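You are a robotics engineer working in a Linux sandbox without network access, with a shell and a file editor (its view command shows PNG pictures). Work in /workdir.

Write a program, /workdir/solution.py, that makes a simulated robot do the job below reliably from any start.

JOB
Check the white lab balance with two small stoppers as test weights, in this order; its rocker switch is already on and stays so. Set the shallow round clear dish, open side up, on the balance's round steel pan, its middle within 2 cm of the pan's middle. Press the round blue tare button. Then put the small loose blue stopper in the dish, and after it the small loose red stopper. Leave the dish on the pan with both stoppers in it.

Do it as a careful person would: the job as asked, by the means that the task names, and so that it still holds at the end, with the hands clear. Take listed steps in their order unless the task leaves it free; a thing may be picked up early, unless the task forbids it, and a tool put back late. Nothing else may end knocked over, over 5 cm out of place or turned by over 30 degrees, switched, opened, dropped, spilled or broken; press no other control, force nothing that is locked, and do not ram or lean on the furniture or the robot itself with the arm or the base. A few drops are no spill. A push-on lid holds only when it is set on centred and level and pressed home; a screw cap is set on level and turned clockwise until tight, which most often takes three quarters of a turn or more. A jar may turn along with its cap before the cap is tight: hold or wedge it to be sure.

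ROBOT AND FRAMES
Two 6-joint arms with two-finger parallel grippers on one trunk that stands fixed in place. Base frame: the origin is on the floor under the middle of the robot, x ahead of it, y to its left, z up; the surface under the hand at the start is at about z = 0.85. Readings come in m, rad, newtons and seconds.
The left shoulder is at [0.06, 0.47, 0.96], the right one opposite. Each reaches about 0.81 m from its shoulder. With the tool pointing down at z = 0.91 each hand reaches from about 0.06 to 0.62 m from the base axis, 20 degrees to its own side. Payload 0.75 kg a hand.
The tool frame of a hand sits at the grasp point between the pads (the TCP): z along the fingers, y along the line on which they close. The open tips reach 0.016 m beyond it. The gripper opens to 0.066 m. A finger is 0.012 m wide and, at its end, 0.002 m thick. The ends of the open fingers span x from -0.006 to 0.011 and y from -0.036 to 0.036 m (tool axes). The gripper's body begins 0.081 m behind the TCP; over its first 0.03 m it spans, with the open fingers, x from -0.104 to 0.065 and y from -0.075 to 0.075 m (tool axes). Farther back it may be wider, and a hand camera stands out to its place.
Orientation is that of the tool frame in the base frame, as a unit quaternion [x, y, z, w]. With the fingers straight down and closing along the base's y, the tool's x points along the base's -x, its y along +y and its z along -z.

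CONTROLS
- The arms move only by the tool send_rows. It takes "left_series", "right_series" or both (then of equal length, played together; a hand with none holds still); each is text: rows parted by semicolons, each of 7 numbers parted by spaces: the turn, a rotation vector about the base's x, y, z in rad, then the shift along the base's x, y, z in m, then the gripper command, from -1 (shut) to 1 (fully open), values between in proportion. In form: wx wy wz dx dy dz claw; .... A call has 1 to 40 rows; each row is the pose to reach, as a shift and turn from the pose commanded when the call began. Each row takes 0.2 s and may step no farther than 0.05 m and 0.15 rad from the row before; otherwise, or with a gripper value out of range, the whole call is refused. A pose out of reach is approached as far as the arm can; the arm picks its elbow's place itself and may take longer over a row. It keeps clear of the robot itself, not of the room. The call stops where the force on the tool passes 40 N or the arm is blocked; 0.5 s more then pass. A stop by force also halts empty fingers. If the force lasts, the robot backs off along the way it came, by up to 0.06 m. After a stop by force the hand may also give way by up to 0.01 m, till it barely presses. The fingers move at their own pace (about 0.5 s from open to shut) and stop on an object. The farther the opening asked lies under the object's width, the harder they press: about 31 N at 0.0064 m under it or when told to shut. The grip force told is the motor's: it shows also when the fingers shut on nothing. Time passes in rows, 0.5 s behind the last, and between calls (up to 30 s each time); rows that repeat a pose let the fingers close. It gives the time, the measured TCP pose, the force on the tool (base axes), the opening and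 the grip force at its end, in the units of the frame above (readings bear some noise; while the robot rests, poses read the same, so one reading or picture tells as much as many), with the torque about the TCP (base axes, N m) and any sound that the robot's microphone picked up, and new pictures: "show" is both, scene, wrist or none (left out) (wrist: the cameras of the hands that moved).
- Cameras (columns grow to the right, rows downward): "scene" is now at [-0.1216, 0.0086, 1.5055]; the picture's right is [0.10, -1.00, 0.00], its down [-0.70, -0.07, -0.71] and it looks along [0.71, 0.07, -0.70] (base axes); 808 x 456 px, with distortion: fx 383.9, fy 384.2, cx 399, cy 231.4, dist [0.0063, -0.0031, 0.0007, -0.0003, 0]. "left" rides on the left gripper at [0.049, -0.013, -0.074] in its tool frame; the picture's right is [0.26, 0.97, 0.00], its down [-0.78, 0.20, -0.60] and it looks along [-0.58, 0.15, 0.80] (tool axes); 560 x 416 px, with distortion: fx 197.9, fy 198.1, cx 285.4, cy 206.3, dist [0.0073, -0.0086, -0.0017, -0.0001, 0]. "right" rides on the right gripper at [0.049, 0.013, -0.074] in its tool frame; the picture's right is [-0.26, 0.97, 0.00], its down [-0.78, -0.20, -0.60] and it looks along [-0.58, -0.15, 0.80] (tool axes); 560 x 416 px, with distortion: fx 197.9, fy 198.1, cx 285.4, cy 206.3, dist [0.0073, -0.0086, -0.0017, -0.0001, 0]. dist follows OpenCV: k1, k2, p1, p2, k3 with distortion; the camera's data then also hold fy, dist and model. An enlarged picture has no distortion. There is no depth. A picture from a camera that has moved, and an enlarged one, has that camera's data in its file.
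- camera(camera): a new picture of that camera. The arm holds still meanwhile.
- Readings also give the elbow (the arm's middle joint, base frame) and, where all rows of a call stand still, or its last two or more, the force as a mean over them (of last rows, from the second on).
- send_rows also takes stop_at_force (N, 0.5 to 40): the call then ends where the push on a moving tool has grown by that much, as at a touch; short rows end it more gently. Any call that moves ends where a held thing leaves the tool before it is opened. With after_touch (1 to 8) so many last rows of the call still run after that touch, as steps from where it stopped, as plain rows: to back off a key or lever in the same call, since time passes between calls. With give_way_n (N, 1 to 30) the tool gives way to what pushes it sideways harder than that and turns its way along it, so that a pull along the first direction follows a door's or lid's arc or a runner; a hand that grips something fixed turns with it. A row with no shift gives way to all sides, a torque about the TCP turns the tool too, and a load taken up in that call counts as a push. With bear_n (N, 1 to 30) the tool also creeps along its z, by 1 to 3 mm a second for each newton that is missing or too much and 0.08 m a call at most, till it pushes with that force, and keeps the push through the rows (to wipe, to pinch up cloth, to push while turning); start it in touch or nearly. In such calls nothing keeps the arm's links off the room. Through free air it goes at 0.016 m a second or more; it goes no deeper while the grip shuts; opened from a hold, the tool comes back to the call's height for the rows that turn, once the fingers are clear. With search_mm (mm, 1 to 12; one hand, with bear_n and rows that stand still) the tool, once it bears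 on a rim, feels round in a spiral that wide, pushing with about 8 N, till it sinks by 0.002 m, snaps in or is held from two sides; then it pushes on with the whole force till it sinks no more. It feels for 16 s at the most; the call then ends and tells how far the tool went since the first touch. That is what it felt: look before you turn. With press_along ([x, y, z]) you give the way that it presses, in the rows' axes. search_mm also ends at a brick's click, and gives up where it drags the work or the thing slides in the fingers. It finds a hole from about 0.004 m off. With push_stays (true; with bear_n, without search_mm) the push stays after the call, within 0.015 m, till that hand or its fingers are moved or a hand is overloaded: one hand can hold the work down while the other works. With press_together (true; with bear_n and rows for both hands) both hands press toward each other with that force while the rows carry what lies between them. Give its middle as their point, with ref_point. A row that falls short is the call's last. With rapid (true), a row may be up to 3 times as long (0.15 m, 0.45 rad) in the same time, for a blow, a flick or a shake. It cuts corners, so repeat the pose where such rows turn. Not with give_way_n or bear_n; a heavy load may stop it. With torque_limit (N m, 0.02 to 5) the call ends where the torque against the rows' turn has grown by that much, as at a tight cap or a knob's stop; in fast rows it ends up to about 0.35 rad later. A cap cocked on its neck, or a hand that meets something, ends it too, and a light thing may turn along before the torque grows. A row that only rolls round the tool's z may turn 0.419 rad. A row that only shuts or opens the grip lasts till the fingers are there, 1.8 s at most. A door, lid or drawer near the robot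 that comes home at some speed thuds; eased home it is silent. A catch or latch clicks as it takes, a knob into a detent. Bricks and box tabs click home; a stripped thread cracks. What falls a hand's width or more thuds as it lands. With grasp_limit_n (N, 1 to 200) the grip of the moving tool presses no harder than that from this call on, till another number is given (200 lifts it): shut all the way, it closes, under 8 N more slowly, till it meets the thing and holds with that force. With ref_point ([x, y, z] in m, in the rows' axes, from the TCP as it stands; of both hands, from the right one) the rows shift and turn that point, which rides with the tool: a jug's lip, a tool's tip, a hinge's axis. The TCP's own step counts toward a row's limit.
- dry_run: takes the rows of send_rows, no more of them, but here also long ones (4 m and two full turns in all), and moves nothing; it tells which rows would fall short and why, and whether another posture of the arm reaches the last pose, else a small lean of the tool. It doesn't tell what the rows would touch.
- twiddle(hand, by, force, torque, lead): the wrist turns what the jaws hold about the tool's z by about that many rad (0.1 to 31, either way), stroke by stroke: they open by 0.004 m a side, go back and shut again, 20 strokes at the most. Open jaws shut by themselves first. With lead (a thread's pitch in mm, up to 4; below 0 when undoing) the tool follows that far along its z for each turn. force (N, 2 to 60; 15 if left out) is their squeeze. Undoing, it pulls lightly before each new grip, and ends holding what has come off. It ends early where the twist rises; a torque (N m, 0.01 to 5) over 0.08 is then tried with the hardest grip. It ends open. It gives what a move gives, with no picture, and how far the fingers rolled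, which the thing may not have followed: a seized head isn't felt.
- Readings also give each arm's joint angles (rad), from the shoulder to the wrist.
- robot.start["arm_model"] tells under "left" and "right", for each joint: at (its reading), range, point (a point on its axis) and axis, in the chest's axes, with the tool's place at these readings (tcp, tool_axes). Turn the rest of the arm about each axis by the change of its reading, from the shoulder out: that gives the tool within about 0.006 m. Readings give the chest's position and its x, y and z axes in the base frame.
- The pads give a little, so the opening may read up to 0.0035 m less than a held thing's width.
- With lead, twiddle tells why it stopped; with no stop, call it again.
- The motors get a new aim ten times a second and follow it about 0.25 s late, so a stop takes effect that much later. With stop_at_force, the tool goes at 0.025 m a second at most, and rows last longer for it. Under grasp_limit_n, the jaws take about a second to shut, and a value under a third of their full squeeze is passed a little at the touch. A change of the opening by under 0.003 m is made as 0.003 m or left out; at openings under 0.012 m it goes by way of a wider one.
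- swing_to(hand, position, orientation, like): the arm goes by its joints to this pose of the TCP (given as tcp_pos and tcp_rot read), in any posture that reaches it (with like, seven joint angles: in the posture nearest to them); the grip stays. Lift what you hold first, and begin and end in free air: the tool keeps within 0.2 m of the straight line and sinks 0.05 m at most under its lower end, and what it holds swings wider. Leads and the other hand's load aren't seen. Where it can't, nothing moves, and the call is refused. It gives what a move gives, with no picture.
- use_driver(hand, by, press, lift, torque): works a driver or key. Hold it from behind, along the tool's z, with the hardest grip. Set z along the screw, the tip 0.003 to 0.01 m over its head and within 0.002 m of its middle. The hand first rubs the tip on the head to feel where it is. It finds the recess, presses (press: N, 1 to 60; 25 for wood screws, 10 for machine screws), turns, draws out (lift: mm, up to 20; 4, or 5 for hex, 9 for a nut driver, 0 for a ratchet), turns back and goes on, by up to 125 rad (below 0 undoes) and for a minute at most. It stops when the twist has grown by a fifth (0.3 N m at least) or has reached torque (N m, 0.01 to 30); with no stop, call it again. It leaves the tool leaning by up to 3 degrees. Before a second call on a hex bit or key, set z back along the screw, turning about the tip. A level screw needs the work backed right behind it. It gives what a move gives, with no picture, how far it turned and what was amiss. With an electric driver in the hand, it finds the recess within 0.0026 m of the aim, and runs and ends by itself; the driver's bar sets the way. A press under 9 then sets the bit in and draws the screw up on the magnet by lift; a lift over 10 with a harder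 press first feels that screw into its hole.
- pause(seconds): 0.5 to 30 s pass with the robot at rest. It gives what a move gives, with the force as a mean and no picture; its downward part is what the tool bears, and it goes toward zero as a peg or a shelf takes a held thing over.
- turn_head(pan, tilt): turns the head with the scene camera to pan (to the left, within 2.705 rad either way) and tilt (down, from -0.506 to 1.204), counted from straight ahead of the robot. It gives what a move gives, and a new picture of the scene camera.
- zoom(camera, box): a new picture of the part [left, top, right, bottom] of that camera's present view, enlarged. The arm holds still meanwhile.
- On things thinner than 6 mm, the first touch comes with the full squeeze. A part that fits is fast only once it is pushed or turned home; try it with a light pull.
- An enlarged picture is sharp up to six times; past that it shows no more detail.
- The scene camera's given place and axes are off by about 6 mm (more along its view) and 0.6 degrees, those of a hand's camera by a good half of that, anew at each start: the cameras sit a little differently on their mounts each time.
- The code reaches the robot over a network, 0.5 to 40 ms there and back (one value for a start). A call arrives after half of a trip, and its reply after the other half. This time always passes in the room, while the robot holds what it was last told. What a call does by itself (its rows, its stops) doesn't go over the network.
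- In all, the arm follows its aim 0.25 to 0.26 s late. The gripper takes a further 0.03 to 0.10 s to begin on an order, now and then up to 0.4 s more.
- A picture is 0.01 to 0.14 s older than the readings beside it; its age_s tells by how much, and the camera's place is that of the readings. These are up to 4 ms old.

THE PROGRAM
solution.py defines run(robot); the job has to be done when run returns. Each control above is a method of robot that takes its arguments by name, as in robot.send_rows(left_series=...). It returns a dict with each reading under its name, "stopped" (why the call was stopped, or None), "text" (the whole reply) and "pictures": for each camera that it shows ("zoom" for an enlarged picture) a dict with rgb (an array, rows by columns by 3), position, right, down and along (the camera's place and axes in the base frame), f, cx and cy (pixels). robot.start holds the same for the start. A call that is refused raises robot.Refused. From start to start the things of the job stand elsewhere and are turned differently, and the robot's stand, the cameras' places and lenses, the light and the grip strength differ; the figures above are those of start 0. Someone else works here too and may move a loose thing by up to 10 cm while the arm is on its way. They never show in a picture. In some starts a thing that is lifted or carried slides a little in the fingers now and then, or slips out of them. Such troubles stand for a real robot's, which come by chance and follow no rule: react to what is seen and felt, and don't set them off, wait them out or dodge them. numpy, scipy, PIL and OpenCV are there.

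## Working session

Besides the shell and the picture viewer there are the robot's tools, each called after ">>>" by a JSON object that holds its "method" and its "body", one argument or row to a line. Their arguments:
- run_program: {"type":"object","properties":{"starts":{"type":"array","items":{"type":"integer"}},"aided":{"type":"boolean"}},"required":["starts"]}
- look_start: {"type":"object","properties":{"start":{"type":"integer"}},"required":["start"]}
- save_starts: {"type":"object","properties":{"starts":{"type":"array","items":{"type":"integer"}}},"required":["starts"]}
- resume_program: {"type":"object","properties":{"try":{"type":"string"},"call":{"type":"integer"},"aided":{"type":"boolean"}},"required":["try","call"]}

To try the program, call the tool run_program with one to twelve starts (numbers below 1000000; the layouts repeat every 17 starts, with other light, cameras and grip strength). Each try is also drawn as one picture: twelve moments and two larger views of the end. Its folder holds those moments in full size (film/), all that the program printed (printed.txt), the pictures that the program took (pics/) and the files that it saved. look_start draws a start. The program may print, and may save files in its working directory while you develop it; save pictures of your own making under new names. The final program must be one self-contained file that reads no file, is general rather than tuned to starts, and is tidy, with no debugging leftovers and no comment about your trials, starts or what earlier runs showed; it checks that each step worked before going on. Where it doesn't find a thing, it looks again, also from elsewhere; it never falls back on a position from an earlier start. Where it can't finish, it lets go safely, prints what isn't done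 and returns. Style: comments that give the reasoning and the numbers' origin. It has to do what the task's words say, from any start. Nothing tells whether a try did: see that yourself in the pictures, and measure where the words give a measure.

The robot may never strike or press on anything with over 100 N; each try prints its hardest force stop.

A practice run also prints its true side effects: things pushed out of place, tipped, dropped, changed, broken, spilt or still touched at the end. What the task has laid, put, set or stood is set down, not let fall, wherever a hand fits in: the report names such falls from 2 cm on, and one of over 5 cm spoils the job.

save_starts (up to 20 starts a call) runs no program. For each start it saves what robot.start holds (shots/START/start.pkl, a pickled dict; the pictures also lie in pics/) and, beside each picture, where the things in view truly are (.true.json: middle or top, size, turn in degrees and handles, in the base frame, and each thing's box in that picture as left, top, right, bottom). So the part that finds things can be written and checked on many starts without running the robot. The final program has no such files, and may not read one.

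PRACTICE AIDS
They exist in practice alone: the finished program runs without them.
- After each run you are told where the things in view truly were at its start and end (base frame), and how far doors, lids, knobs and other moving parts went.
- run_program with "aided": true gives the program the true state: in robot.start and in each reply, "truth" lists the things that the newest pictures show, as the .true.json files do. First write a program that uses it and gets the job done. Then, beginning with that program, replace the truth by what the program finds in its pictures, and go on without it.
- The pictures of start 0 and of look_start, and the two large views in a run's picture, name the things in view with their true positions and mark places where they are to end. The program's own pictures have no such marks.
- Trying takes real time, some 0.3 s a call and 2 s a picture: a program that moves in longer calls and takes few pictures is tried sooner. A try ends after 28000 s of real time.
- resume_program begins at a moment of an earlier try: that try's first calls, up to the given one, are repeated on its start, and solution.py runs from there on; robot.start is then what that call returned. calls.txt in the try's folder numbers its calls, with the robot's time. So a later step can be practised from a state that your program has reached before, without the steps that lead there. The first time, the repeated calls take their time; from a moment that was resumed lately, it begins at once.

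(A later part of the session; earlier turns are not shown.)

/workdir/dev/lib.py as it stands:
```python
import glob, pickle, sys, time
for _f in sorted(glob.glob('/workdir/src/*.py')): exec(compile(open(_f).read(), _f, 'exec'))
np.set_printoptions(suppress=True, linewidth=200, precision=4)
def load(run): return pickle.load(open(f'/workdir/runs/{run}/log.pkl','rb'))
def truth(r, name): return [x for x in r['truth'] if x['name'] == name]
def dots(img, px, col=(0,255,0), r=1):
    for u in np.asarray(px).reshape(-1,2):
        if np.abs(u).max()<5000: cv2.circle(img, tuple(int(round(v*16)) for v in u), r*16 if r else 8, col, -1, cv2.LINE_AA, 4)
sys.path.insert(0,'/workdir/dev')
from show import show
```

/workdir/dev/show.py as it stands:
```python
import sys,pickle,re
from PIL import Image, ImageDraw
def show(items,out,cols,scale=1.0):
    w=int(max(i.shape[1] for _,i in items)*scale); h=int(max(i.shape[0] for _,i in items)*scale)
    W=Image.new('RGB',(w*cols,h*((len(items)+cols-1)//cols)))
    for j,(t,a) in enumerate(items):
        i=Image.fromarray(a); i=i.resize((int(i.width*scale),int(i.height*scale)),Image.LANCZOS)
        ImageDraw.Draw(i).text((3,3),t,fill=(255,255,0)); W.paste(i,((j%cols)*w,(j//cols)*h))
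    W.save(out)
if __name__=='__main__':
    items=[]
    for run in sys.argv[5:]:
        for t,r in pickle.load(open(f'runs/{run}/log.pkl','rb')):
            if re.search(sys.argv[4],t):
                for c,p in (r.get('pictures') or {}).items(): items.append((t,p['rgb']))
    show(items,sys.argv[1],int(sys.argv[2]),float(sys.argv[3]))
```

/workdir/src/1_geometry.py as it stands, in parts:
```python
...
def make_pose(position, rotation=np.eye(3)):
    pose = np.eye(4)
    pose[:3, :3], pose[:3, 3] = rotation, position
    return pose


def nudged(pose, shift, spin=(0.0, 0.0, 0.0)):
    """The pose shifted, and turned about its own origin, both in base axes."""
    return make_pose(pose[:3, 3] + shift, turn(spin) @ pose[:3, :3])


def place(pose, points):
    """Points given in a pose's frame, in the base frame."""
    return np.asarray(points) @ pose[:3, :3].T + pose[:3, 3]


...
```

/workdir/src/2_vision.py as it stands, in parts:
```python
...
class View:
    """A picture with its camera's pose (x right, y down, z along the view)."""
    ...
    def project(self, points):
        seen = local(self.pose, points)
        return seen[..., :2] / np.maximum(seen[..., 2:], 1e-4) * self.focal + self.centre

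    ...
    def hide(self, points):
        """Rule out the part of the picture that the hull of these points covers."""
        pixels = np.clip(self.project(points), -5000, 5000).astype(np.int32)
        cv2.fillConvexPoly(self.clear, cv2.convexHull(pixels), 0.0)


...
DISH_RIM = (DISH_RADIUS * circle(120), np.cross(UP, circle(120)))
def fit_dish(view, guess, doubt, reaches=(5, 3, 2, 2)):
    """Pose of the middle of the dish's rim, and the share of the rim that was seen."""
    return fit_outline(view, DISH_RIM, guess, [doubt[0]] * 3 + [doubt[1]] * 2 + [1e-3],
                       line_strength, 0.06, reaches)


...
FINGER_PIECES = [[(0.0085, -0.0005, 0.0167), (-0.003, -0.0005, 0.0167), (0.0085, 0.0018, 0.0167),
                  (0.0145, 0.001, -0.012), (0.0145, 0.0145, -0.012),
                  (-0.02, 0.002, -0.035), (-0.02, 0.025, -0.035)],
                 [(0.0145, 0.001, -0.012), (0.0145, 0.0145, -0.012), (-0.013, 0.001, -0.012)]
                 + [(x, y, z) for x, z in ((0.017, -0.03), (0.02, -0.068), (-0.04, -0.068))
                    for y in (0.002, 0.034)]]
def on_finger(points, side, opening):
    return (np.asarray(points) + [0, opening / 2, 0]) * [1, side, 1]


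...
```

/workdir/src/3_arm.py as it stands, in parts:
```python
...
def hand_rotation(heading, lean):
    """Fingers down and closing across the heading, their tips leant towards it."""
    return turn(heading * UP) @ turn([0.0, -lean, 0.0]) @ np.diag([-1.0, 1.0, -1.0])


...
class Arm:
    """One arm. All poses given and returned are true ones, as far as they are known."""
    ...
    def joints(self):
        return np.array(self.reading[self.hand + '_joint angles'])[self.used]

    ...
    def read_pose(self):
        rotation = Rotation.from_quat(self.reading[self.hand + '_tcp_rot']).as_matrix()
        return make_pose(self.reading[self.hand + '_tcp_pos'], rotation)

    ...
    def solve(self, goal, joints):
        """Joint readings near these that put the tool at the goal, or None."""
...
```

>>> {"method": "run_program", "body": {
  "starts": [5],
  "aided": true
}}

```text
start 5: the program ran to its end; ended at 127 s after 103 calls; force stops 0; side effects: petri dish was let fall 3 cm into its place; picture: runs/005_start5/film.png
truly, at the start (base frame, m): petri dish middle [0.304, 0.208, 0.857], turned 37.0 degrees; balance pan top [0.62, 0.26, 0.913], turned -90.0 degrees; balance tare button middle [0.51, 0.226, 0.904], slid to -0.0 (shut 0.0, open 0.002); spare stopper middle [0.305, -0.041, 0.859], turned 165.0 degrees; spare stopper middle [0.325, 0.09, 0.859], turned -77.0 degrees; glass thermometer middle [0.41, -0.005, 0.854], turned 0.0 degrees; hotplate stir dial middle [0.488, -0.055, 0.9], turned to 0.0 degrees (shut 0.0, open 180.0); hotplate heat dial middle [0.488, 0.035, 0.9], turned to 270.0 degrees (shut 270.0, open 0.0); block heater power switch middle [0.477, -0.184, 0.878], turned to -9.0 degrees (shut -9.0,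 open 9.0); balance power switch middle [0.51, 0.195, 0.903], turned to 9.0 degrees (shut -9.0, open 9.0); block heater timer button middle [0.477, -0.228, 0.878], slid to -0.0 (shut 0.0, open 0.002); block heater temperature dial middle [0.468, -0.308, 0.883], turned to 0.0 degrees (shut 0.0, open 110.0); hotplate middle [0.63, -0.01, 0.9], turned -90.0 degrees; lab balance middle [0.585, 0.26, 0.878], turned -90.0 degrees; balance pan middle [0.62, 0.26, 0.907], turned -90.0 degrees; block heater middle [0.57, -0.25, 0.91], turned -90.0 degrees
truly, at the end (base frame, m): petri dish middle [0.516, 0.271, 0.912], turned 61.0 degrees; balance pan top [0.62, 0.26, 0.913], turned -90.0 degrees; balance tare button middle [0.51, 0.226, 0.904], slid to -0.0 (shut 0.0, open 0.002); spare stopper middle [0.305, -0.041, 0.859], turned 165.0 degrees; spare stopper middle [0.325, 0.09, 0.859], turned -77.0 degrees; lab balance middle [0.585, 0.26, 0.878], turned -90.0 degrees; balance pan middle [0.62, 0.26, 0.907], turned -90.0 degrees; balance power switch middle [0.51, 0.195, 0.903], turned to 9.0 degrees (shut -9.0, open 9.0); hotplate heat dial middle [0.488, 0.035, 0.9], turned to 270.0 degrees (shut 270.0, open 0.0); lab balance cord middle [0.764, 0.182, 0.861]; lab balance plug middle [0.818, 0.145, 0.928], turned -90.0 degrees; hotplate middle [0.63, -0.01, 0.9], turned -90.0 degrees; glass thermometer middle [0.41, -0.005, 0.854], turned 0.0 degrees; colorimeter filter dial middle [0.514, -0.516, 0.921], turned to 0.0 degrees (shut 0.0, open 110.0); colorimeter read button middle [0.51, -0.461, 0.912], slid to -0.0 (shut 0.0, open 0.002); colorimeter zero button middle [0.51, -0.423, 0.912], slid to -0.0 (shut 0.0, open 0.002)
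truly, parts that move: balance tare button slides from 0 (shut) to 2 (open) mm: -0 at the start, -0 to -0 on the way, -0 at the end; hotplate stir dial turns from 0 (shut) to 180 (open) degrees: 0 at the start, 0 to 0 on the way, 0 at the end; hotplate heat dial turns from 270 (shut) to 0 (open) degrees: 270 at the start, 270 to 270 on the way, 270 at the end; block heater power switch turns from -9 (shut) to 9 (open) degrees: -9 at the start, -9 to -9 on the way, -9 at the end; balance power switch turns from -9 (shut) to 9 (open) degrees: 9 at the start, 9 to 9 on the way, 9 at the end; block heater timer button slides from 0 (shut) to 2 (open) mm: -0 at the start, -0 to -0 on the way, -0 at the end; block heater temperature dial turns from 0 (shut) to 110 (open) degrees: 0 at the start, 0 to 0 on the way, 0 at the end; colorimeter lid turns from 0 (shut) to 100 (open) degrees: -0 at the start, -0 to -0 on the way, -0 at the end
Setback: the dish is not in the hand
Setback: the dish is not where it was
Setback: the hand's camera does not show the balance
Setback: the dish is not where it was
Setback: the dish is not where it was
Setback: the dish is not where it was
Setback: the dish is not where it was
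Setback: the dish is not where it was
```

```bash
cd /workdir; head -40 runs/005_start5/notes.txt | cut -c1-260; cat > dev/pics.py <<'E'
# usage: pics.py run cols scale idx...   (ranges a-b allowed); shows logged pictures by call index
exec(open('/workdir/dev/lib.py').read())
log,views=load(sys.argv[1]); items=[]
want=set()
for a in sys.argv[4:]:
    lo,_,hi=a.partition('-'); want|=set(range(int(lo),int(hi or lo)+1))
for i,(n,k,r) in enumerate(log):
    if i in want:
        for c,p in (r.get('pictures') or {}).items(): items.append((f'{i} {k.get("camera",c)}',p['rgb']))
show(items,'/tmp/a.png',int(sys.argv[2]),float(sys.argv[3]))
E
python dev/pics.py 005_start5 4 0.6 1-45
```

```text
[2 2s] move l to [0.297 0.47  1.134] err [-0.6  1.9 -0.2] rot 0.7 F [12.  -1.4  9.4] w 0.066 
[3 6s] move r to [ 0.297 -0.47   1.134] err [-1.5  0.4  6.7] rot 1.3 F [ -9.5   1.4 -11.2] w 0.066 
[7 7s] survey bal [0.5163 0.2344] dish [0.3065 0.2139 0.864 ] {'blue': (array([ 0.3088, -0.0364,  0.8632]), 0.1, False), 'red': (array([0.3291, 0.0956, 0.8632]), 0.15, False)}
[7 7s] best_plan left gap 0.05 heading -40 lean 20 margin 0.19
[8 9s] set_opening 0.066 w 0.066 grip 0.2 
[9 12s] move l to [0.298 0.302 0.984] err [-3.   0.1 -2. ] rot 0.8 F [-0.7 -0.3  5.5] w 0.066 
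[10 12s] locate_camera [ 1.2  0.5 -0.8]
[11 15s] move l to [0.516 0.234 0.997] err [-1.  -0.2 -8.5] rot 0.7 F [-17.1   8.2  -4.4] w 0.066 
[12 15s] learn seen [0.5127 0.2301 0.8968] n [-0.011 -0.066  0.998] -> [0.5127 0.2174 0.902 ] belief [ -9  -5  -6  53 -11  29   0   0   0]
[13 17s] move l to [0.311 0.267 1.024] err [ 1.1 -0.6  4.3] rot 1.0 F [10.9 -6.9  4.8] w 0.026 
[14 19s] move l to [0.311 0.267 0.94 ] err [-2.8 -1.3  1.5] rot 0.4 F [ 1.  -0.7  7.4] w 0.026 
[15 19s] learn seen [0.306  0.2014 0.8692] n [-0.022 -0.003  1.   ] -> [0.3012 0.2034 0.8642] belief [ -8 -17   8  57  -7  31   0   0  -3]
[16 21s] move l to [0.321 0.243 0.883] err [-0.4 -0.3 -2.3] rot 0.4 F [-6.9  6.   1.3] w 0.026 
[17 21s] learn seen [0.3021 0.2038 0.8623] n [0.003 0.014 1.   ] -> [0.3012 0.2039 0.8641] belief [ -5 -17  10  52  -8  36   0   0  -1]
[18 23s] move l to [0.329 0.237 0.855] err [-1.1  0.4  1.2] rot 0.2 F [-1.6  1.3 13.5] w 0.026 
[19 24s] move l to [0.329 0.237 0.855] err [ 0.7 -0.7  0.8] rot 0.3 F [-11.7   8.3   9.1] w 0.026 
[20 25s] move l to [0.329 0.237 0.855] err [ 1.2 -1.1  1. ] rot 0.4 F [ 1.8  0.  15.3] w 0.026 
[21 26s] set_opening 0.0 w 0.0026 grip 33.0 
[22 28s] move l to [0.332 0.237 0.887] err [-4.4  0.4 -5. ] rot 1.3 F [ -2.1   0.9 -10.9] w 0.0026 
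[23 28s] held_dish SETBACK the dish is not in the hand
[24 30s] set_opening 0.026 w 0.0256 grip 0.0 
[25 32s] move l to [0.291 0.269 1.02 ] err [ 0.2 -3.1 -0.1] rot 0.4 F [ -0.9  -0.8 -10.2] w 0.0256 
[26 34s] move l to [0.297 0.47  1.134] err [ 2.5 -1.6  1.8] rot 0.2 F [ -9.9  -0.6 -12.3] w 0.0256 
[30 35s] survey bal [0.5164 0.2345] dish [0.3067 0.2156 0.864 ] {'blue': (array([ 0.3088, -0.0364,  0.8632]), 0.12, False), 'red': (array([0.3291, 0.0956, 0.8632]), 0.16, False)}
[30 35s] best_plan left gap 0.05 heading -40 lean 20 margin 0.20
[31 39s] move l to [0.311 0.269 1.024] err [-1.3  1.6 -0.1] rot 0.5 F [0.2 0.2 6.2] w 0.0256 
[32 40s] move l to [0.311 0.269 0.94 ] err [0.3 2.4 1.6] rot 0.4 F [ 0.2 -2.1  8.5] w 0.0256 
[33 40s] learn seen [0.3031 0.2036 0.8622] n [0.006 0.043 0.999] -> [0.3045 0.2069 0.8637] belief [ -5 -10   3  38  -3  34   0   0   0]
[34 42s] move l to [0.325 0.247 0.883] err [-0.  2. -3.] rot 0.6 F [ 3.1 -1.4  7.3] w 0.0256 
[35 43s] move l to [0.325 0.247 0.883] err [-1.7 -0.2 -0.8] rot 0.6 F [ 2.3 -0.2 -9.7] w 0.0256 
[37 45s] move l to [0.284 0.279 1.02 ] err [-0.9 -3.7  3.2] rot 0.7 F [-1.3 -0.9 -9.9] w 0.0256 
[38 48s] move l to [0.297 0.47  1.134] err [ 5.5 -1.9  1.5] rot 0.3 F [-10.3  -0.8 -12.1] w 0.0256 
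[42 49s] survey bal [0.5164 0.2345] dish [0.3681 0.1554 0.864 ] {'blue': (array([ 0.3089, -0.0364,  0.8632]), 0.12, False), 'red': (array([0.3291, 0.0957, 0.8632]), 0.15, False)}
[42 49s] best_plan left gap 0.03 heading -40 lean 20 margin 0.28
[43 53s] move l to [0.372 0.208 1.024] err [ 2.7 -0.1 -3.5] rot 0.2 F [-9.6  9.2 -5. ] w 0.0256 
[44 54s] move l to [0.372 0.208 0.94 ] err [-0.5 -2.4 -4.4] rot 0.3 F [ 1.5 -1.8  5.8] w 0.0256 
[45 54s] learn seen [0.365  0.1449 0.8628] n [-0.005  0.033  0.999] -> [0.3639 0.1484 0.8638] belief [ -5 -10   3  30   5  33   0   0   1]
[46 56s] move l to [0.384 0.188 0.883] err [-0.5 -0.1 -3.4] rot 0.5 F [-10.1  10.1   0.6] w 0.0256 
[47 57s] move l to [0.384 0.188 0.883] err [ 0.1 -0.6 -2.7] rot 0.6 F [-0.9  0.5 -8.8] w 0.0256 
[48 57s] learn seen [0.3641 0.1463 0.8636] n [0.007 0.016 1.   ] -> [0.3644 0.1493 0.8637] belief [ -9 -11   6  26   5  26   0   0   1]
```

View /tmp/a.png

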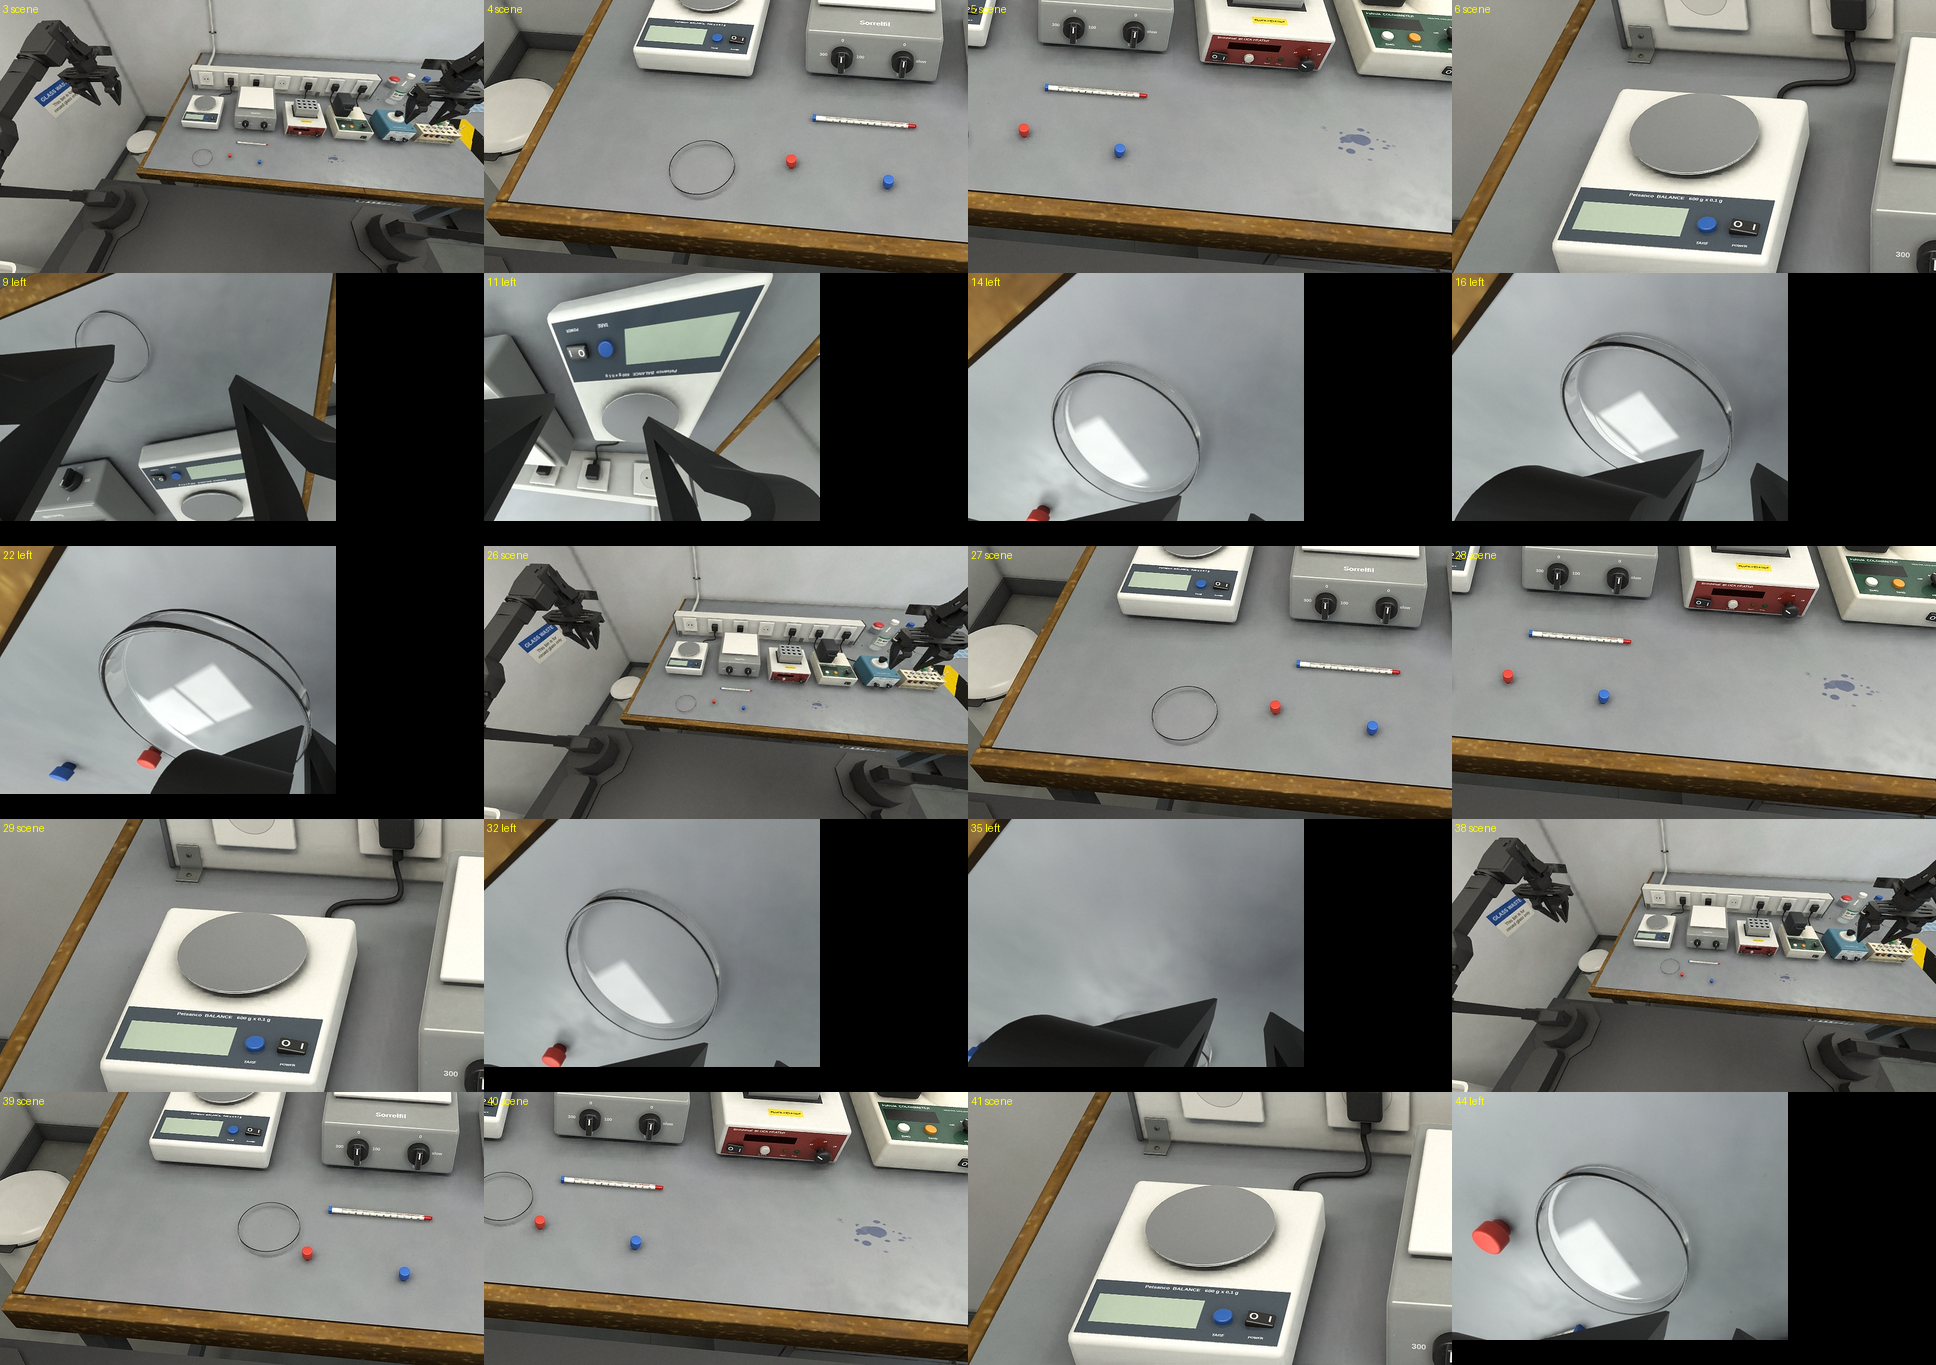

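```bash
cd /workdir; sed -n 41,75p runs/005_start5/notes.txt | cut -c1-200; cat >> dev/lib.py <<'E'
def hand_view(log, views, idx):
    for i,pose,tool,width in views:
        if i==idx:
            v=View(log[i][2]['pictures']['zoom']); v.pose=pose.copy()
            for side,piece in itertools.product((-1,1),FINGER_PIECES): v.hide(place(tool,on_finger(piece,side,width)))
            return v,tool,width
def masked(v):
    im=v.rgb.copy(); c,_=cv2.findContours((v.clear<0.5).astype(np.uint8),cv2.RETR_LIST,cv2.CHAIN_APPROX_NONE); cv2.drawContours(im,c,-1,(255,0,255),1); return im
E
cat > /tmp/t2.py <<'E'
exec(open('dev/lib.py').read())
log,views=load('005_start5'); print([v[0] for v in views]); items=[]
for idx,P in ((16,[0.3021,0.2038,0.8623]),(22,[0.3012,0.2039,0.8641+0.026])):
    v,tool,w=hand_view(log,views,idx); im=masked(v)
    p,sh=fit_dish(v,make_pose(P),(0.004,0.1),(10,6,3,2,2)); print(p[:3,3],p[:3,2],sh,v.focal)
    dots(im,v.project(place(p,DISH_RIM[0]))[::2],(0,255,0),1); items.append((str(idx),im))
show(items,'/tmp/a.png',2,1.7)
E
python /tmp/t2.py
```

```text
[49 59s] move l to [0.392 0.183 0.855] err [ 1.4 -0.   3.5] rot 0.9 F [-6.4  5.1  6. ] w 0.0256 
[50 60s] move l to [0.392 0.183 0.855] err [ 1.7 -1.   3.1] rot 0.8 F [-10.6  11.3   6.6] w 0.0254 
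[51 61s] move l to [0.392 0.183 0.855] err [ 1.3 -1.4  2.3] rot 0.3 F [-7.6  9.8  7.5] w 0.0254 
[52 62s] set_opening 0.0 w 0.0022 grip 32.6 
[53 64s] move l to [0.393 0.179 0.888] err [-1.5  1.5 -7.9] rot 1.3 F [ -0.9   2.4 -11.2] w 0.0022 
[54 64s] held_dish [  1.9 -40.9  13. ] was [  3.  -41.2   9.6] n [-0.267  0.105 -0.958] was [-0.346  0.001 -0.938]
[55 66s] move l to [0.396 0.306 0.884] err [-2.6 -0.1  2.9] rot 0.3 F [12.  -8.9 -3.7] w 0.0022 
[56 67s] move l to [0.396 0.306 0.958] err [0.1 0.4 3.5] rot 0.2 F [ -0.6  -0.5 -10.3] w 0.0022 
[57 69s] move l to [0.53  0.307 0.958] err [-0.7  0.2 -0.7] rot 0.1 F [-18.3   5.9  -5. ] w 0.0022 
[59 70s] set_opening 0.026 w 0.0262 grip 0.1 
[60 72s] move l to [0.511 0.308 1.02 ] err [ 3.6 -1.2 -0.6] rot 0.2 F [-2.2  1.3 -8.8] w 0.0262 
[61 75s] move l to [0.297 0.47  1.134] err [ 4.  -1.4 16.7] rot 1.6 F [-1.4 -0.8 -9.8] w 0.0262 
[65 76s] survey bal [0.5167 0.2347] dish [0.5856 0.3029 0.864 ] {'blue': (array([ 0.3088, -0.0364,  0.8632]), 0.11, False), 'red': (array([0.3291, 0.0956, 0.8632]), 0.16, False)}
[65 76s] best_plan left gap -0.01 heading -20 lean 20 margin 0.48
[66 80s] move l to [0.542 0.273 1.024] err [-2.   0.4 -4.9] rot 0.2 F [-17.5   7.9  -6.3] w 0.0262 
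[67 82s] move l to [0.542 0.273 0.94 ] err [-0.6  1.4  1. ] rot 0.6 F [ 4.4 -1.4  6.5] w 0.0262 
[69 83s] move l to [0.513 0.284 1.02 ] err [-0.6 -3.1 -5.6] rot 0.5 F [-1.4  0.5 -9.2] w 0.0262 
[70 86s] move l to [0.297 0.47  1.134] err [ 1.8 -0.3 10.5] rot 1.1 F [ 0.7 -0.6 -8. ] w 0.0262 
[74 87s] survey bal [0.5168 0.2347] dish [0.5856 0.303  0.864 ] {'blue': (array([ 0.3088, -0.0364,  0.8632]), 0.12, False), 'red': (array([0.3291, 0.0956, 0.8632]), 0.14, False)}
[74 87s] best_plan left gap -0.01 heading -20 lean 20 margin 0.48
[75 91s] move l to [0.542 0.273 1.024] err [-0.5 -1.4 -3.4] rot 0.4 F [-17.7   8.3  -5.5] w 0.0262 
[76 93s] move l to [0.542 0.273 0.94 ] err [-2.8  0.7 -1.2] rot 0.3 F [ 4.  -1.9  7.1] w 0.0262 
[78 94s] move l to [0.512 0.283 1.02 ] err [ 0.6 -0.7 -6.3] rot 1.0 F [-2.1  0.4 -9.7] w 0.0262 
[79 97s] move l to [0.297 0.47  1.134] err [ 0.9 -0.8 10.3] rot 1.1 F [ 0.8 -1.3 -9.9] w 0.0262 
[83 98s] survey bal [0.5167 0.2348] dish [0.5856 0.3029 0.864 ] {'blue': (array([ 0.3088, -0.0364,  0.8632]), 0.11, False), 'red': (array([0.329 , 0.0955, 0.8632]), 0.15, False)}
[83 98s] best_plan left gap -0.01 heading -20 lean 20 margin 0.48
[84 103s] move l to [0.542 0.273 1.024] err [-2.2 -0.1 -3.3] rot 0.4 F [-17.2   7.9  -6.3] w 0.0262 
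[85 104s] move l to [0.542 0.273 0.94 ] err [-1.   0.4  0. ] rot 0.3 F [ 3.6 -1.6  6. ] w 0.0262 
[87 106s] move l to [0.513 0.283 1.02 ] err [ 0.7 -1.1 -3.9] rot 0.5 F [ -0.5   1.2 -10. ] w 0.0262 
[88 109s] move l to [0.297 0.47  1.134] err [ 0.5 -1.4 12.1] rot 1.5 F [ 0.7 -0.7 -8.8] w 0.0262 
[92 110s] survey bal [0.5167 0.2347] dish [0.5856 0.3031 0.864 ] {'blue': (array([ 0.3088, -0.0364,  0.8632]), 0.12, False), 'red': (array([0.3291, 0.0956, 0.8632]), 0.16, False)}
[92 110s] best_plan left gap -0.01 heading -20 lean 20 margin 0.48
[93 114s] move l to [0.542 0.273 1.024] err [-1.1 -1.3 -2.8] rot 0.2 F [-18.2   7.6  -6.4] w 0.0262 
[94 116s] move l to [0.542 0.273 0.94 ] err [-1.1 -0.8 -0.2] rot 0.3 F [ 3.7 -1.8  7.9] w 0.0262 
[96 117s] move l to [0.513 0.282 1.02 ] err [ 3.  -2.1 -1.8] rot 0.1 F [-1.6  0.5 -9.3] w 0.0262 
[9, 11, 14, 16, 22, 32, 35, 44, 47, 53, 57, 67, 76, 85, 94, 103]
[0.3034 0.2032 0.8613] [0.0098 0.0409 0.9991] 0.8181818181818182 [341.5 341.5]
[0.3029 0.2071 0.893 ] [-0.0202 -0.0018  0.9998] 0.8307692307692308 [318. 318.]
```

View /tmp/a.png

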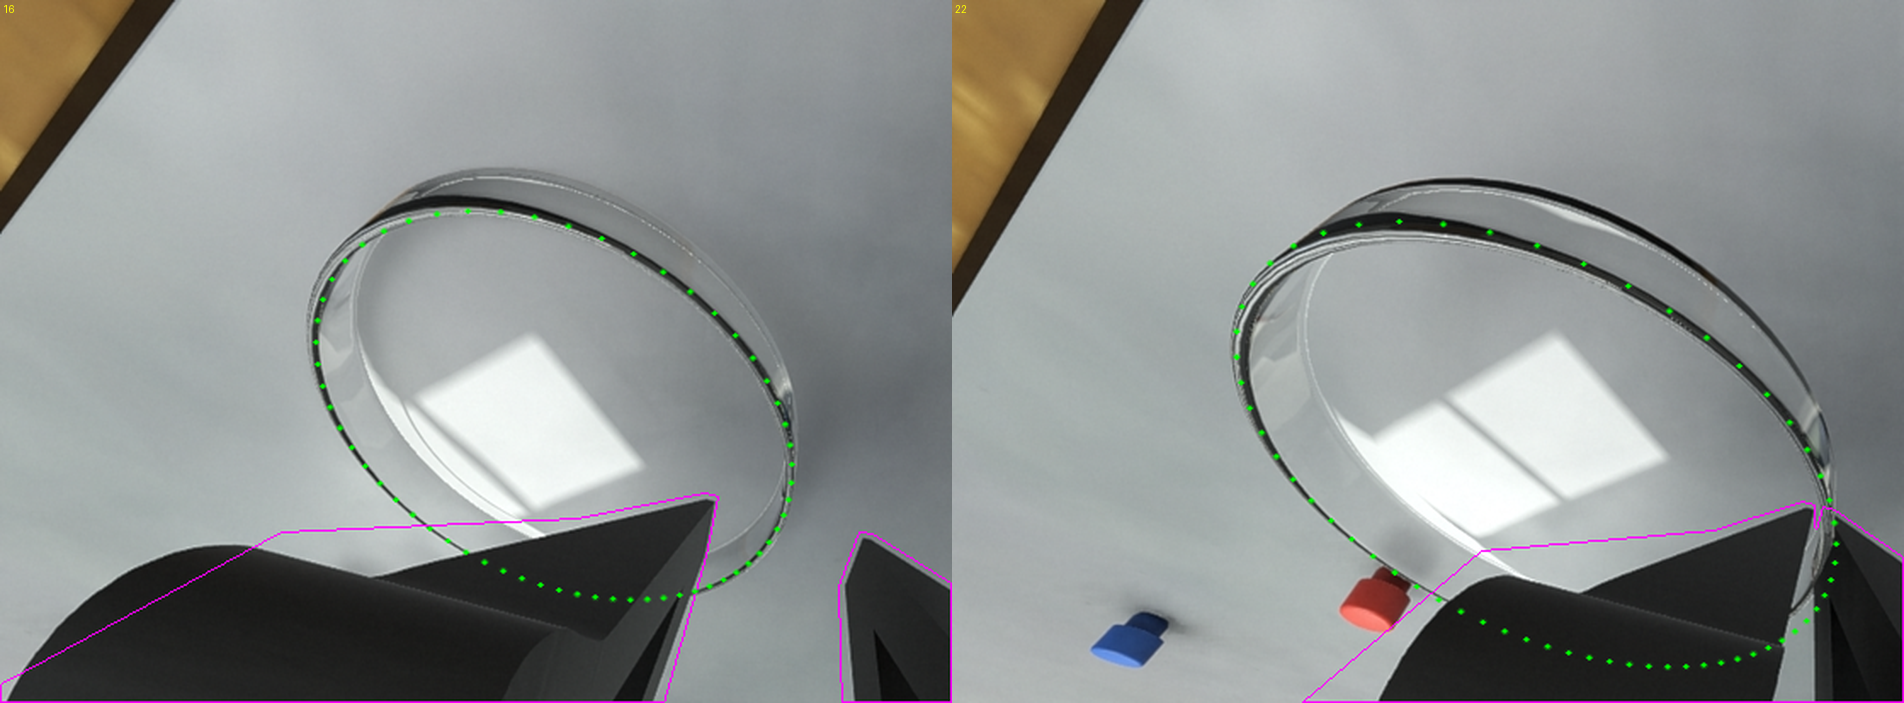

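```bash
cd /workdir; python dev/pics.py 005_start5 3 1 47 53 57 62 64 67
```

```text
(no output)
```

View /tmp/a.png

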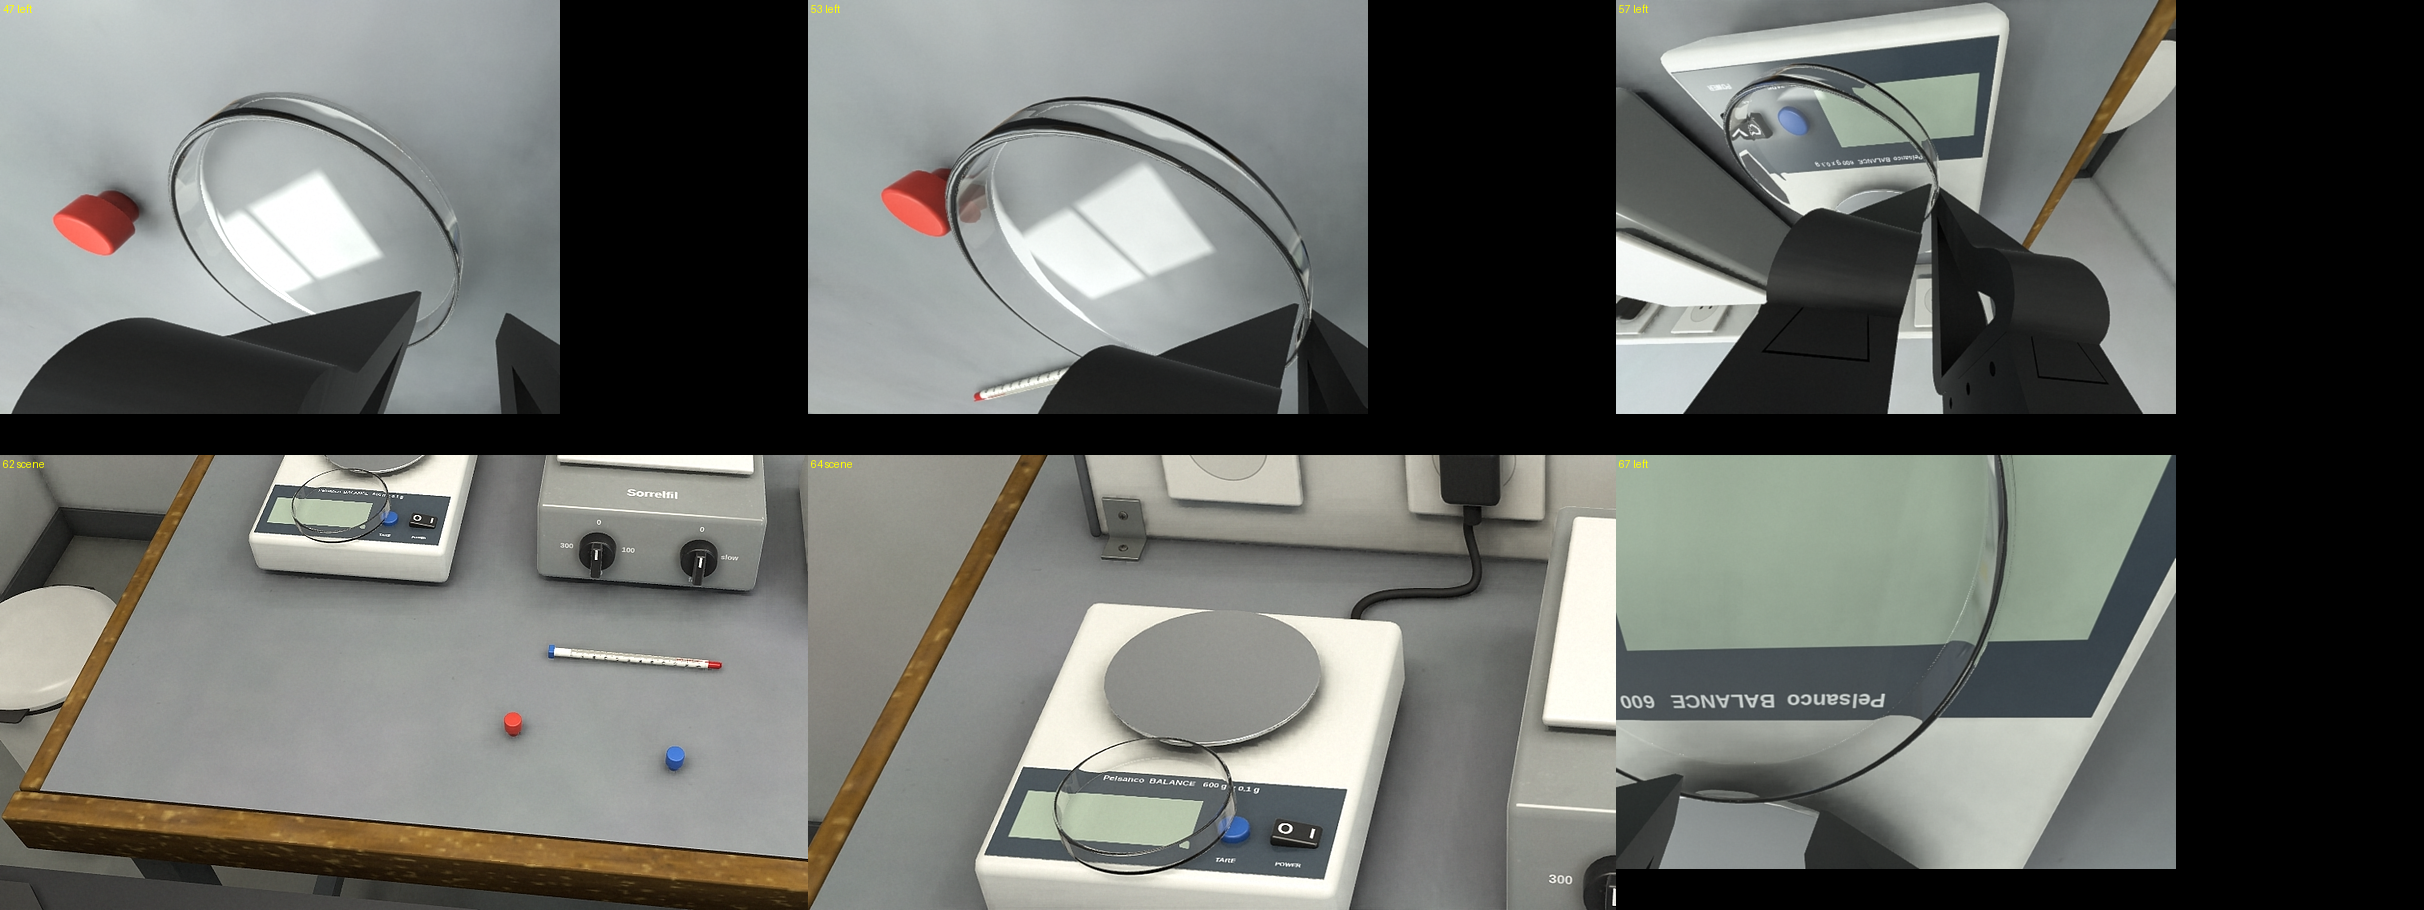

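```bash
cd /workdir; cat > dev/lag.py <<'E'
exec(open('/workdir/dev/lib.py').read())
class R: pass
log,views=load(sys.argv[1]); hand=sys.argv[2]
rb=R(); rb.start=log[0][2]; a=Arm(rb,hand)
cmd=make_pose(a.read_pose[:3,3],hand_rotation(0,0)); q=a.joints; qc=a.solve(cmd,q)
for i,(n,k,r) in enumerate(log):
    if n=='send_rows' and hand+'_series' in k:
        row=np.array(k[hand+'_series'].split(';')[-1].split(),float)
        cmd=nudged(cmd,row[3:6],row[:3]); a.reading=r
        qc2=a.solve(cmd,a.joints)
        if int(sys.argv[3])<=i<=int(sys.argv[4]): print(i,'dcmd',np.round((qc2-qc)*1000).astype(int),'dq',np.round((a.joints-q)*1000).astype(int),'lag',np.round((qc2-a.joints)*1000,1),'q',a.joints.round(2))
        q=a.joints; qc=qc2
E
python dev/lag.py 005_start5 left 0 61
```

```text
1 dcmd [-655 -252  224    7   19 -649] dq [-662 -234  215    7   17 -656] lag [  8.8 -25.7  18.9  -1.1  -9.6  11.6] q [-0.02 -0.35  1.62  0.01  1.87 -0.01]
7 dcmd [0 0 0 0 0 0] dq [-1 -4  5  0  0  0] lag [  9.8 -21.7  13.9  -1.1  -9.6  11.6] q [-0.02 -0.35  1.63  0.01  1.87 -0.01]
8 dcmd [ 633  193  358   -9 -532    6] dq [ 638  163  360   -7 -518   14] lag [  4.8   7.9  12.   -3.1 -23.6   3.2] q [ 0.62 -0.19  1.99  0.    1.36  0.  ]
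10 dcmd [-147  485 -623    2 -237    4] dq [-145  490 -600    3 -242   -2] lag [  2.3   2.6 -11.1  -4.2 -18.9   9.6] q [ 0.48  0.3   1.39  0.    1.11 -0.  ]
12 dcmd [ 212 -668  666  -48   10  -55] dq [ 203 -653  647  -40    1  -64] lag [ 11.8 -12.1   7.5 -12.   -9.7  18.2] q [ 0.68 -0.35  2.04 -0.04  1.12 -0.07]
13 dcmd [   6  107  229  -10 -308   12] dq [  19   75  234  -16 -300   24] lag [ -1.2  20.1   2.7  -5.7 -18.    6.4] q [ 0.7  -0.28  2.27 -0.05  0.82 -0.04]
15 dcmd [  35  197   -7  -29 -206   51] dq [  35  203    9  -31 -208   52] lag [ -0.9  14.3 -13.   -3.4 -15.6   5.3] q [ 0.73 -0.07  2.28 -0.08  0.61  0.01]
17 dcmd [ -12  100   25   16 -107  -15] dq [  -9   87   10   14 -103  -15] lag [ -3.4  27.3   2.4  -1.6 -20.    5. ] q [ 0.72  0.01  2.29 -0.07  0.5  -0.  ]
18 dcmd [ -2   7 -20   2   0  -1] dq [ -5   7  -7  14   0 -14] lag [ -0.3  27.4 -10.7 -13.2 -20.3  17.7] q [ 0.72  0.02  2.28 -0.05  0.5  -0.02]
19 dcmd [  6   0  20 -12   0  13] dq [ 2  0  0 -7 -3 10] lag [  3.6  27.6   9.2 -18.  -17.6  20.7] q [ 0.72  0.02  2.28 -0.06  0.5  -0.01]
20 dcmd [0 0 0 0 0 0] dq [ -2  -2   0 -16  -2  19] lag [  5.6  29.6   9.2  -2.  -15.6   1.7] q [ 0.72  0.02  2.28 -0.08  0.5   0.01]
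21 dcmd [   0 -103  -61    5  120   -6] dq [  4 -61 -38  14 117 -22] lag [  1.6 -12.3 -14.1 -10.9 -13.   17.7] q [ 0.72 -0.04  2.24 -0.06  0.62 -0.01]
23 dcmd [0 0 0 0 0 0] dq [ 0 -2 -4  0  5  0] lag [  1.6 -10.3 -10.1 -10.9 -18.   17.7] q [ 0.72 -0.04  2.24 -0.06  0.62 -0.01]
24 dcmd [   9 -337 -172   11  512  -11] dq [   7 -328 -174    9  501   -5] lag [  3.2 -18.8  -8.   -8.6  -7.2  11.5] q [ 0.73 -0.37  2.06 -0.05  1.12 -0.02]
25 dcmd [-720   73 -467    4  764  -19] dq [-721   51 -472    5  765  -14] lag [ 3.9  2.7 -2.8 -9.6 -8.3  6.9] q [ 0.01 -0.32  1.59 -0.05  1.89 -0.03]
30 dcmd [ 665   -7  442    8 -777  -38] dq [ 668  -16  430    2 -758  -34] lag [  1.   11.9   9.2  -3.2 -27.    2.7] q [ 0.68 -0.34  2.02 -0.05  1.13 -0.06]
31 dcmd [  -6   78  226    7 -310   -5] dq [  -9   70  228    9 -309  -10] lag [  3.9  20.    7.4  -4.9 -27.9   8.1] q [ 0.67 -0.27  2.25 -0.04  0.82 -0.08]
33 dcmd [  39  190   39  -11 -227   53] dq [  35  195   41   -4 -232   35] lag [  7.5  15.5   5.1 -12.3 -22.5  25.8] q [ 0.7  -0.07  2.29 -0.04  0.59 -0.04]
34 dcmd [  4 -32 -20   6  12  11] dq [ 9 -7  0 -3  2 30] lag [  2.4  -9.2 -14.7  -3.7 -12.9   6.8] q [ 0.71 -0.08  2.29 -0.04  0.59 -0.01]
36 dcmd [   9 -353 -172    4  524   -3] dq [  12 -350 -185    5  531   -4] lag [ -0.5 -12.7  -1.7  -4.9 -20.    7.3] q [ 0.72 -0.43  2.11 -0.04  1.12 -0.01]
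37 dcmd [-707  118 -500    1  761  -14] dq [-714  108 -507    5  752  -19] lag [  6.6  -3.2   5.6  -8.6 -10.8  11.9] q [ 0.01 -0.32  1.6  -0.04  1.87 -0.03]
42 dcmd [ 687  280  141   -2 -781   -9] dq [ 688  270  158   -3 -777   -4] lag [  6.1   6.9 -11.   -8.  -15.3   7. ] q [ 0.7  -0.05  1.76 -0.04  1.1  -0.04]
43 dcmd [   4   70  227    5 -280    3] dq [   9   72  211    1 -283    0] lag [  0.7   5.3   5.4  -4.1 -11.8   9.7] q [ 0.71  0.02  1.97 -0.04  0.81 -0.04]
45 dcmd [  22  155   -6  -13 -174   40] dq [  19  152   12   -7 -167   28] lag [  4.1   7.9 -12.2 -10.5 -19.2  21.9] q [ 0.73  0.17  1.98 -0.04  0.65 -0.01]
46 dcmd [ -6 -32  -2   6  12   5] dq [ 0  0 -2 -1  0 19] lag [ -1.7 -23.7 -12.2  -3.7  -7.4   7.8] q [ 0.73  0.17  1.98 -0.04  0.65  0.01]
48 dcmd [ -1 107  -6   7 -86  -9] dq [ -3  66  -2   7 -84  -7] lag [  0.1  17.5 -16.5  -3.4  -9.1   5.4] q [ 0.72  0.24  1.98 -0.04  0.56  0.  ]
49 dcmd [ 6 10 -6  1 12 -4] dq [ 1  4 -5  1  3 -5] lag [  5.   23.6 -17.2  -3.2   0.1   6.7] q [ 0.72  0.24  1.97 -0.04  0.56 -0.  ]
50 dcmd [ 1  6 -1  0  8  6] dq [ 2  5 -7 -3 11  7] lag [  3.9  24.8 -10.9  -0.3  -3.    5.7] q [ 0.73  0.25  1.96 -0.04  0.58  0.  ]
51 dcmd [0 0 0 0 0 0] dq [ 4  0 -3  2  3 -5] lag [-0.1 24.8 -7.9 -2.3 -6.  10.7] q [ 0.73  0.25  1.96 -0.04  0.58  0.  ]
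52 dcmd [  0 -87 -47   4  99  -8] dq [ -2 -37 -40   7 100  -7] lag [  1.9 -25.6 -14.4  -5.5  -7.2   9.6] q [ 0.73  0.21  1.92 -0.03  0.68 -0.01]
54 dcmd [-178 -156  203 -227   74  315] dq [-176 -164  186 -217   75  305] lag [ -0.4 -17.6   2.4 -15.4  -8.5  19.4] q [ 0.55  0.05  2.11 -0.25  0.75  0.3 ]
55 dcmd [  -4 -107 -165   49  245  -73] dq [  -4 -105 -150   40  248  -62] lag [ -0.3 -19.9 -12.4  -6.7 -11.    8.3] q [ 0.55 -0.06  1.96 -0.21  1.    0.24]
56 dcmd [-158  411 -502   62   95 -200] dq [-157  381 -492   56   87 -198] lag [ -1.6  10.3 -22.6  -1.2  -2.6   6.1] q [ 0.39  0.32  1.47 -0.15  1.09  0.04]
58 dcmd [0 0 0 0 0 0] dq [-2  0 -2  0  0  0] lag [  0.4  10.3 -20.6  -1.2  -2.6   6.1] q [ 0.39  0.32  1.46 -0.15  1.09  0.04]
59 dcmd [  21 -113  -91    4  171   -6] dq [  16  -70 -104    5  178   -8] lag [  5.4 -33.   -7.3  -2.4  -9.8   7.9] q [ 0.4   0.25  1.36 -0.15  1.27  0.03]
60 dcmd [-395 -578  211  123  617  -52] dq [-389 -583  197  119  620  -46] lag [ -0.8 -27.5   7.1   1.7 -12.5   2.1] q [ 0.02 -0.33  1.56 -0.03  1.89 -0.02]
```

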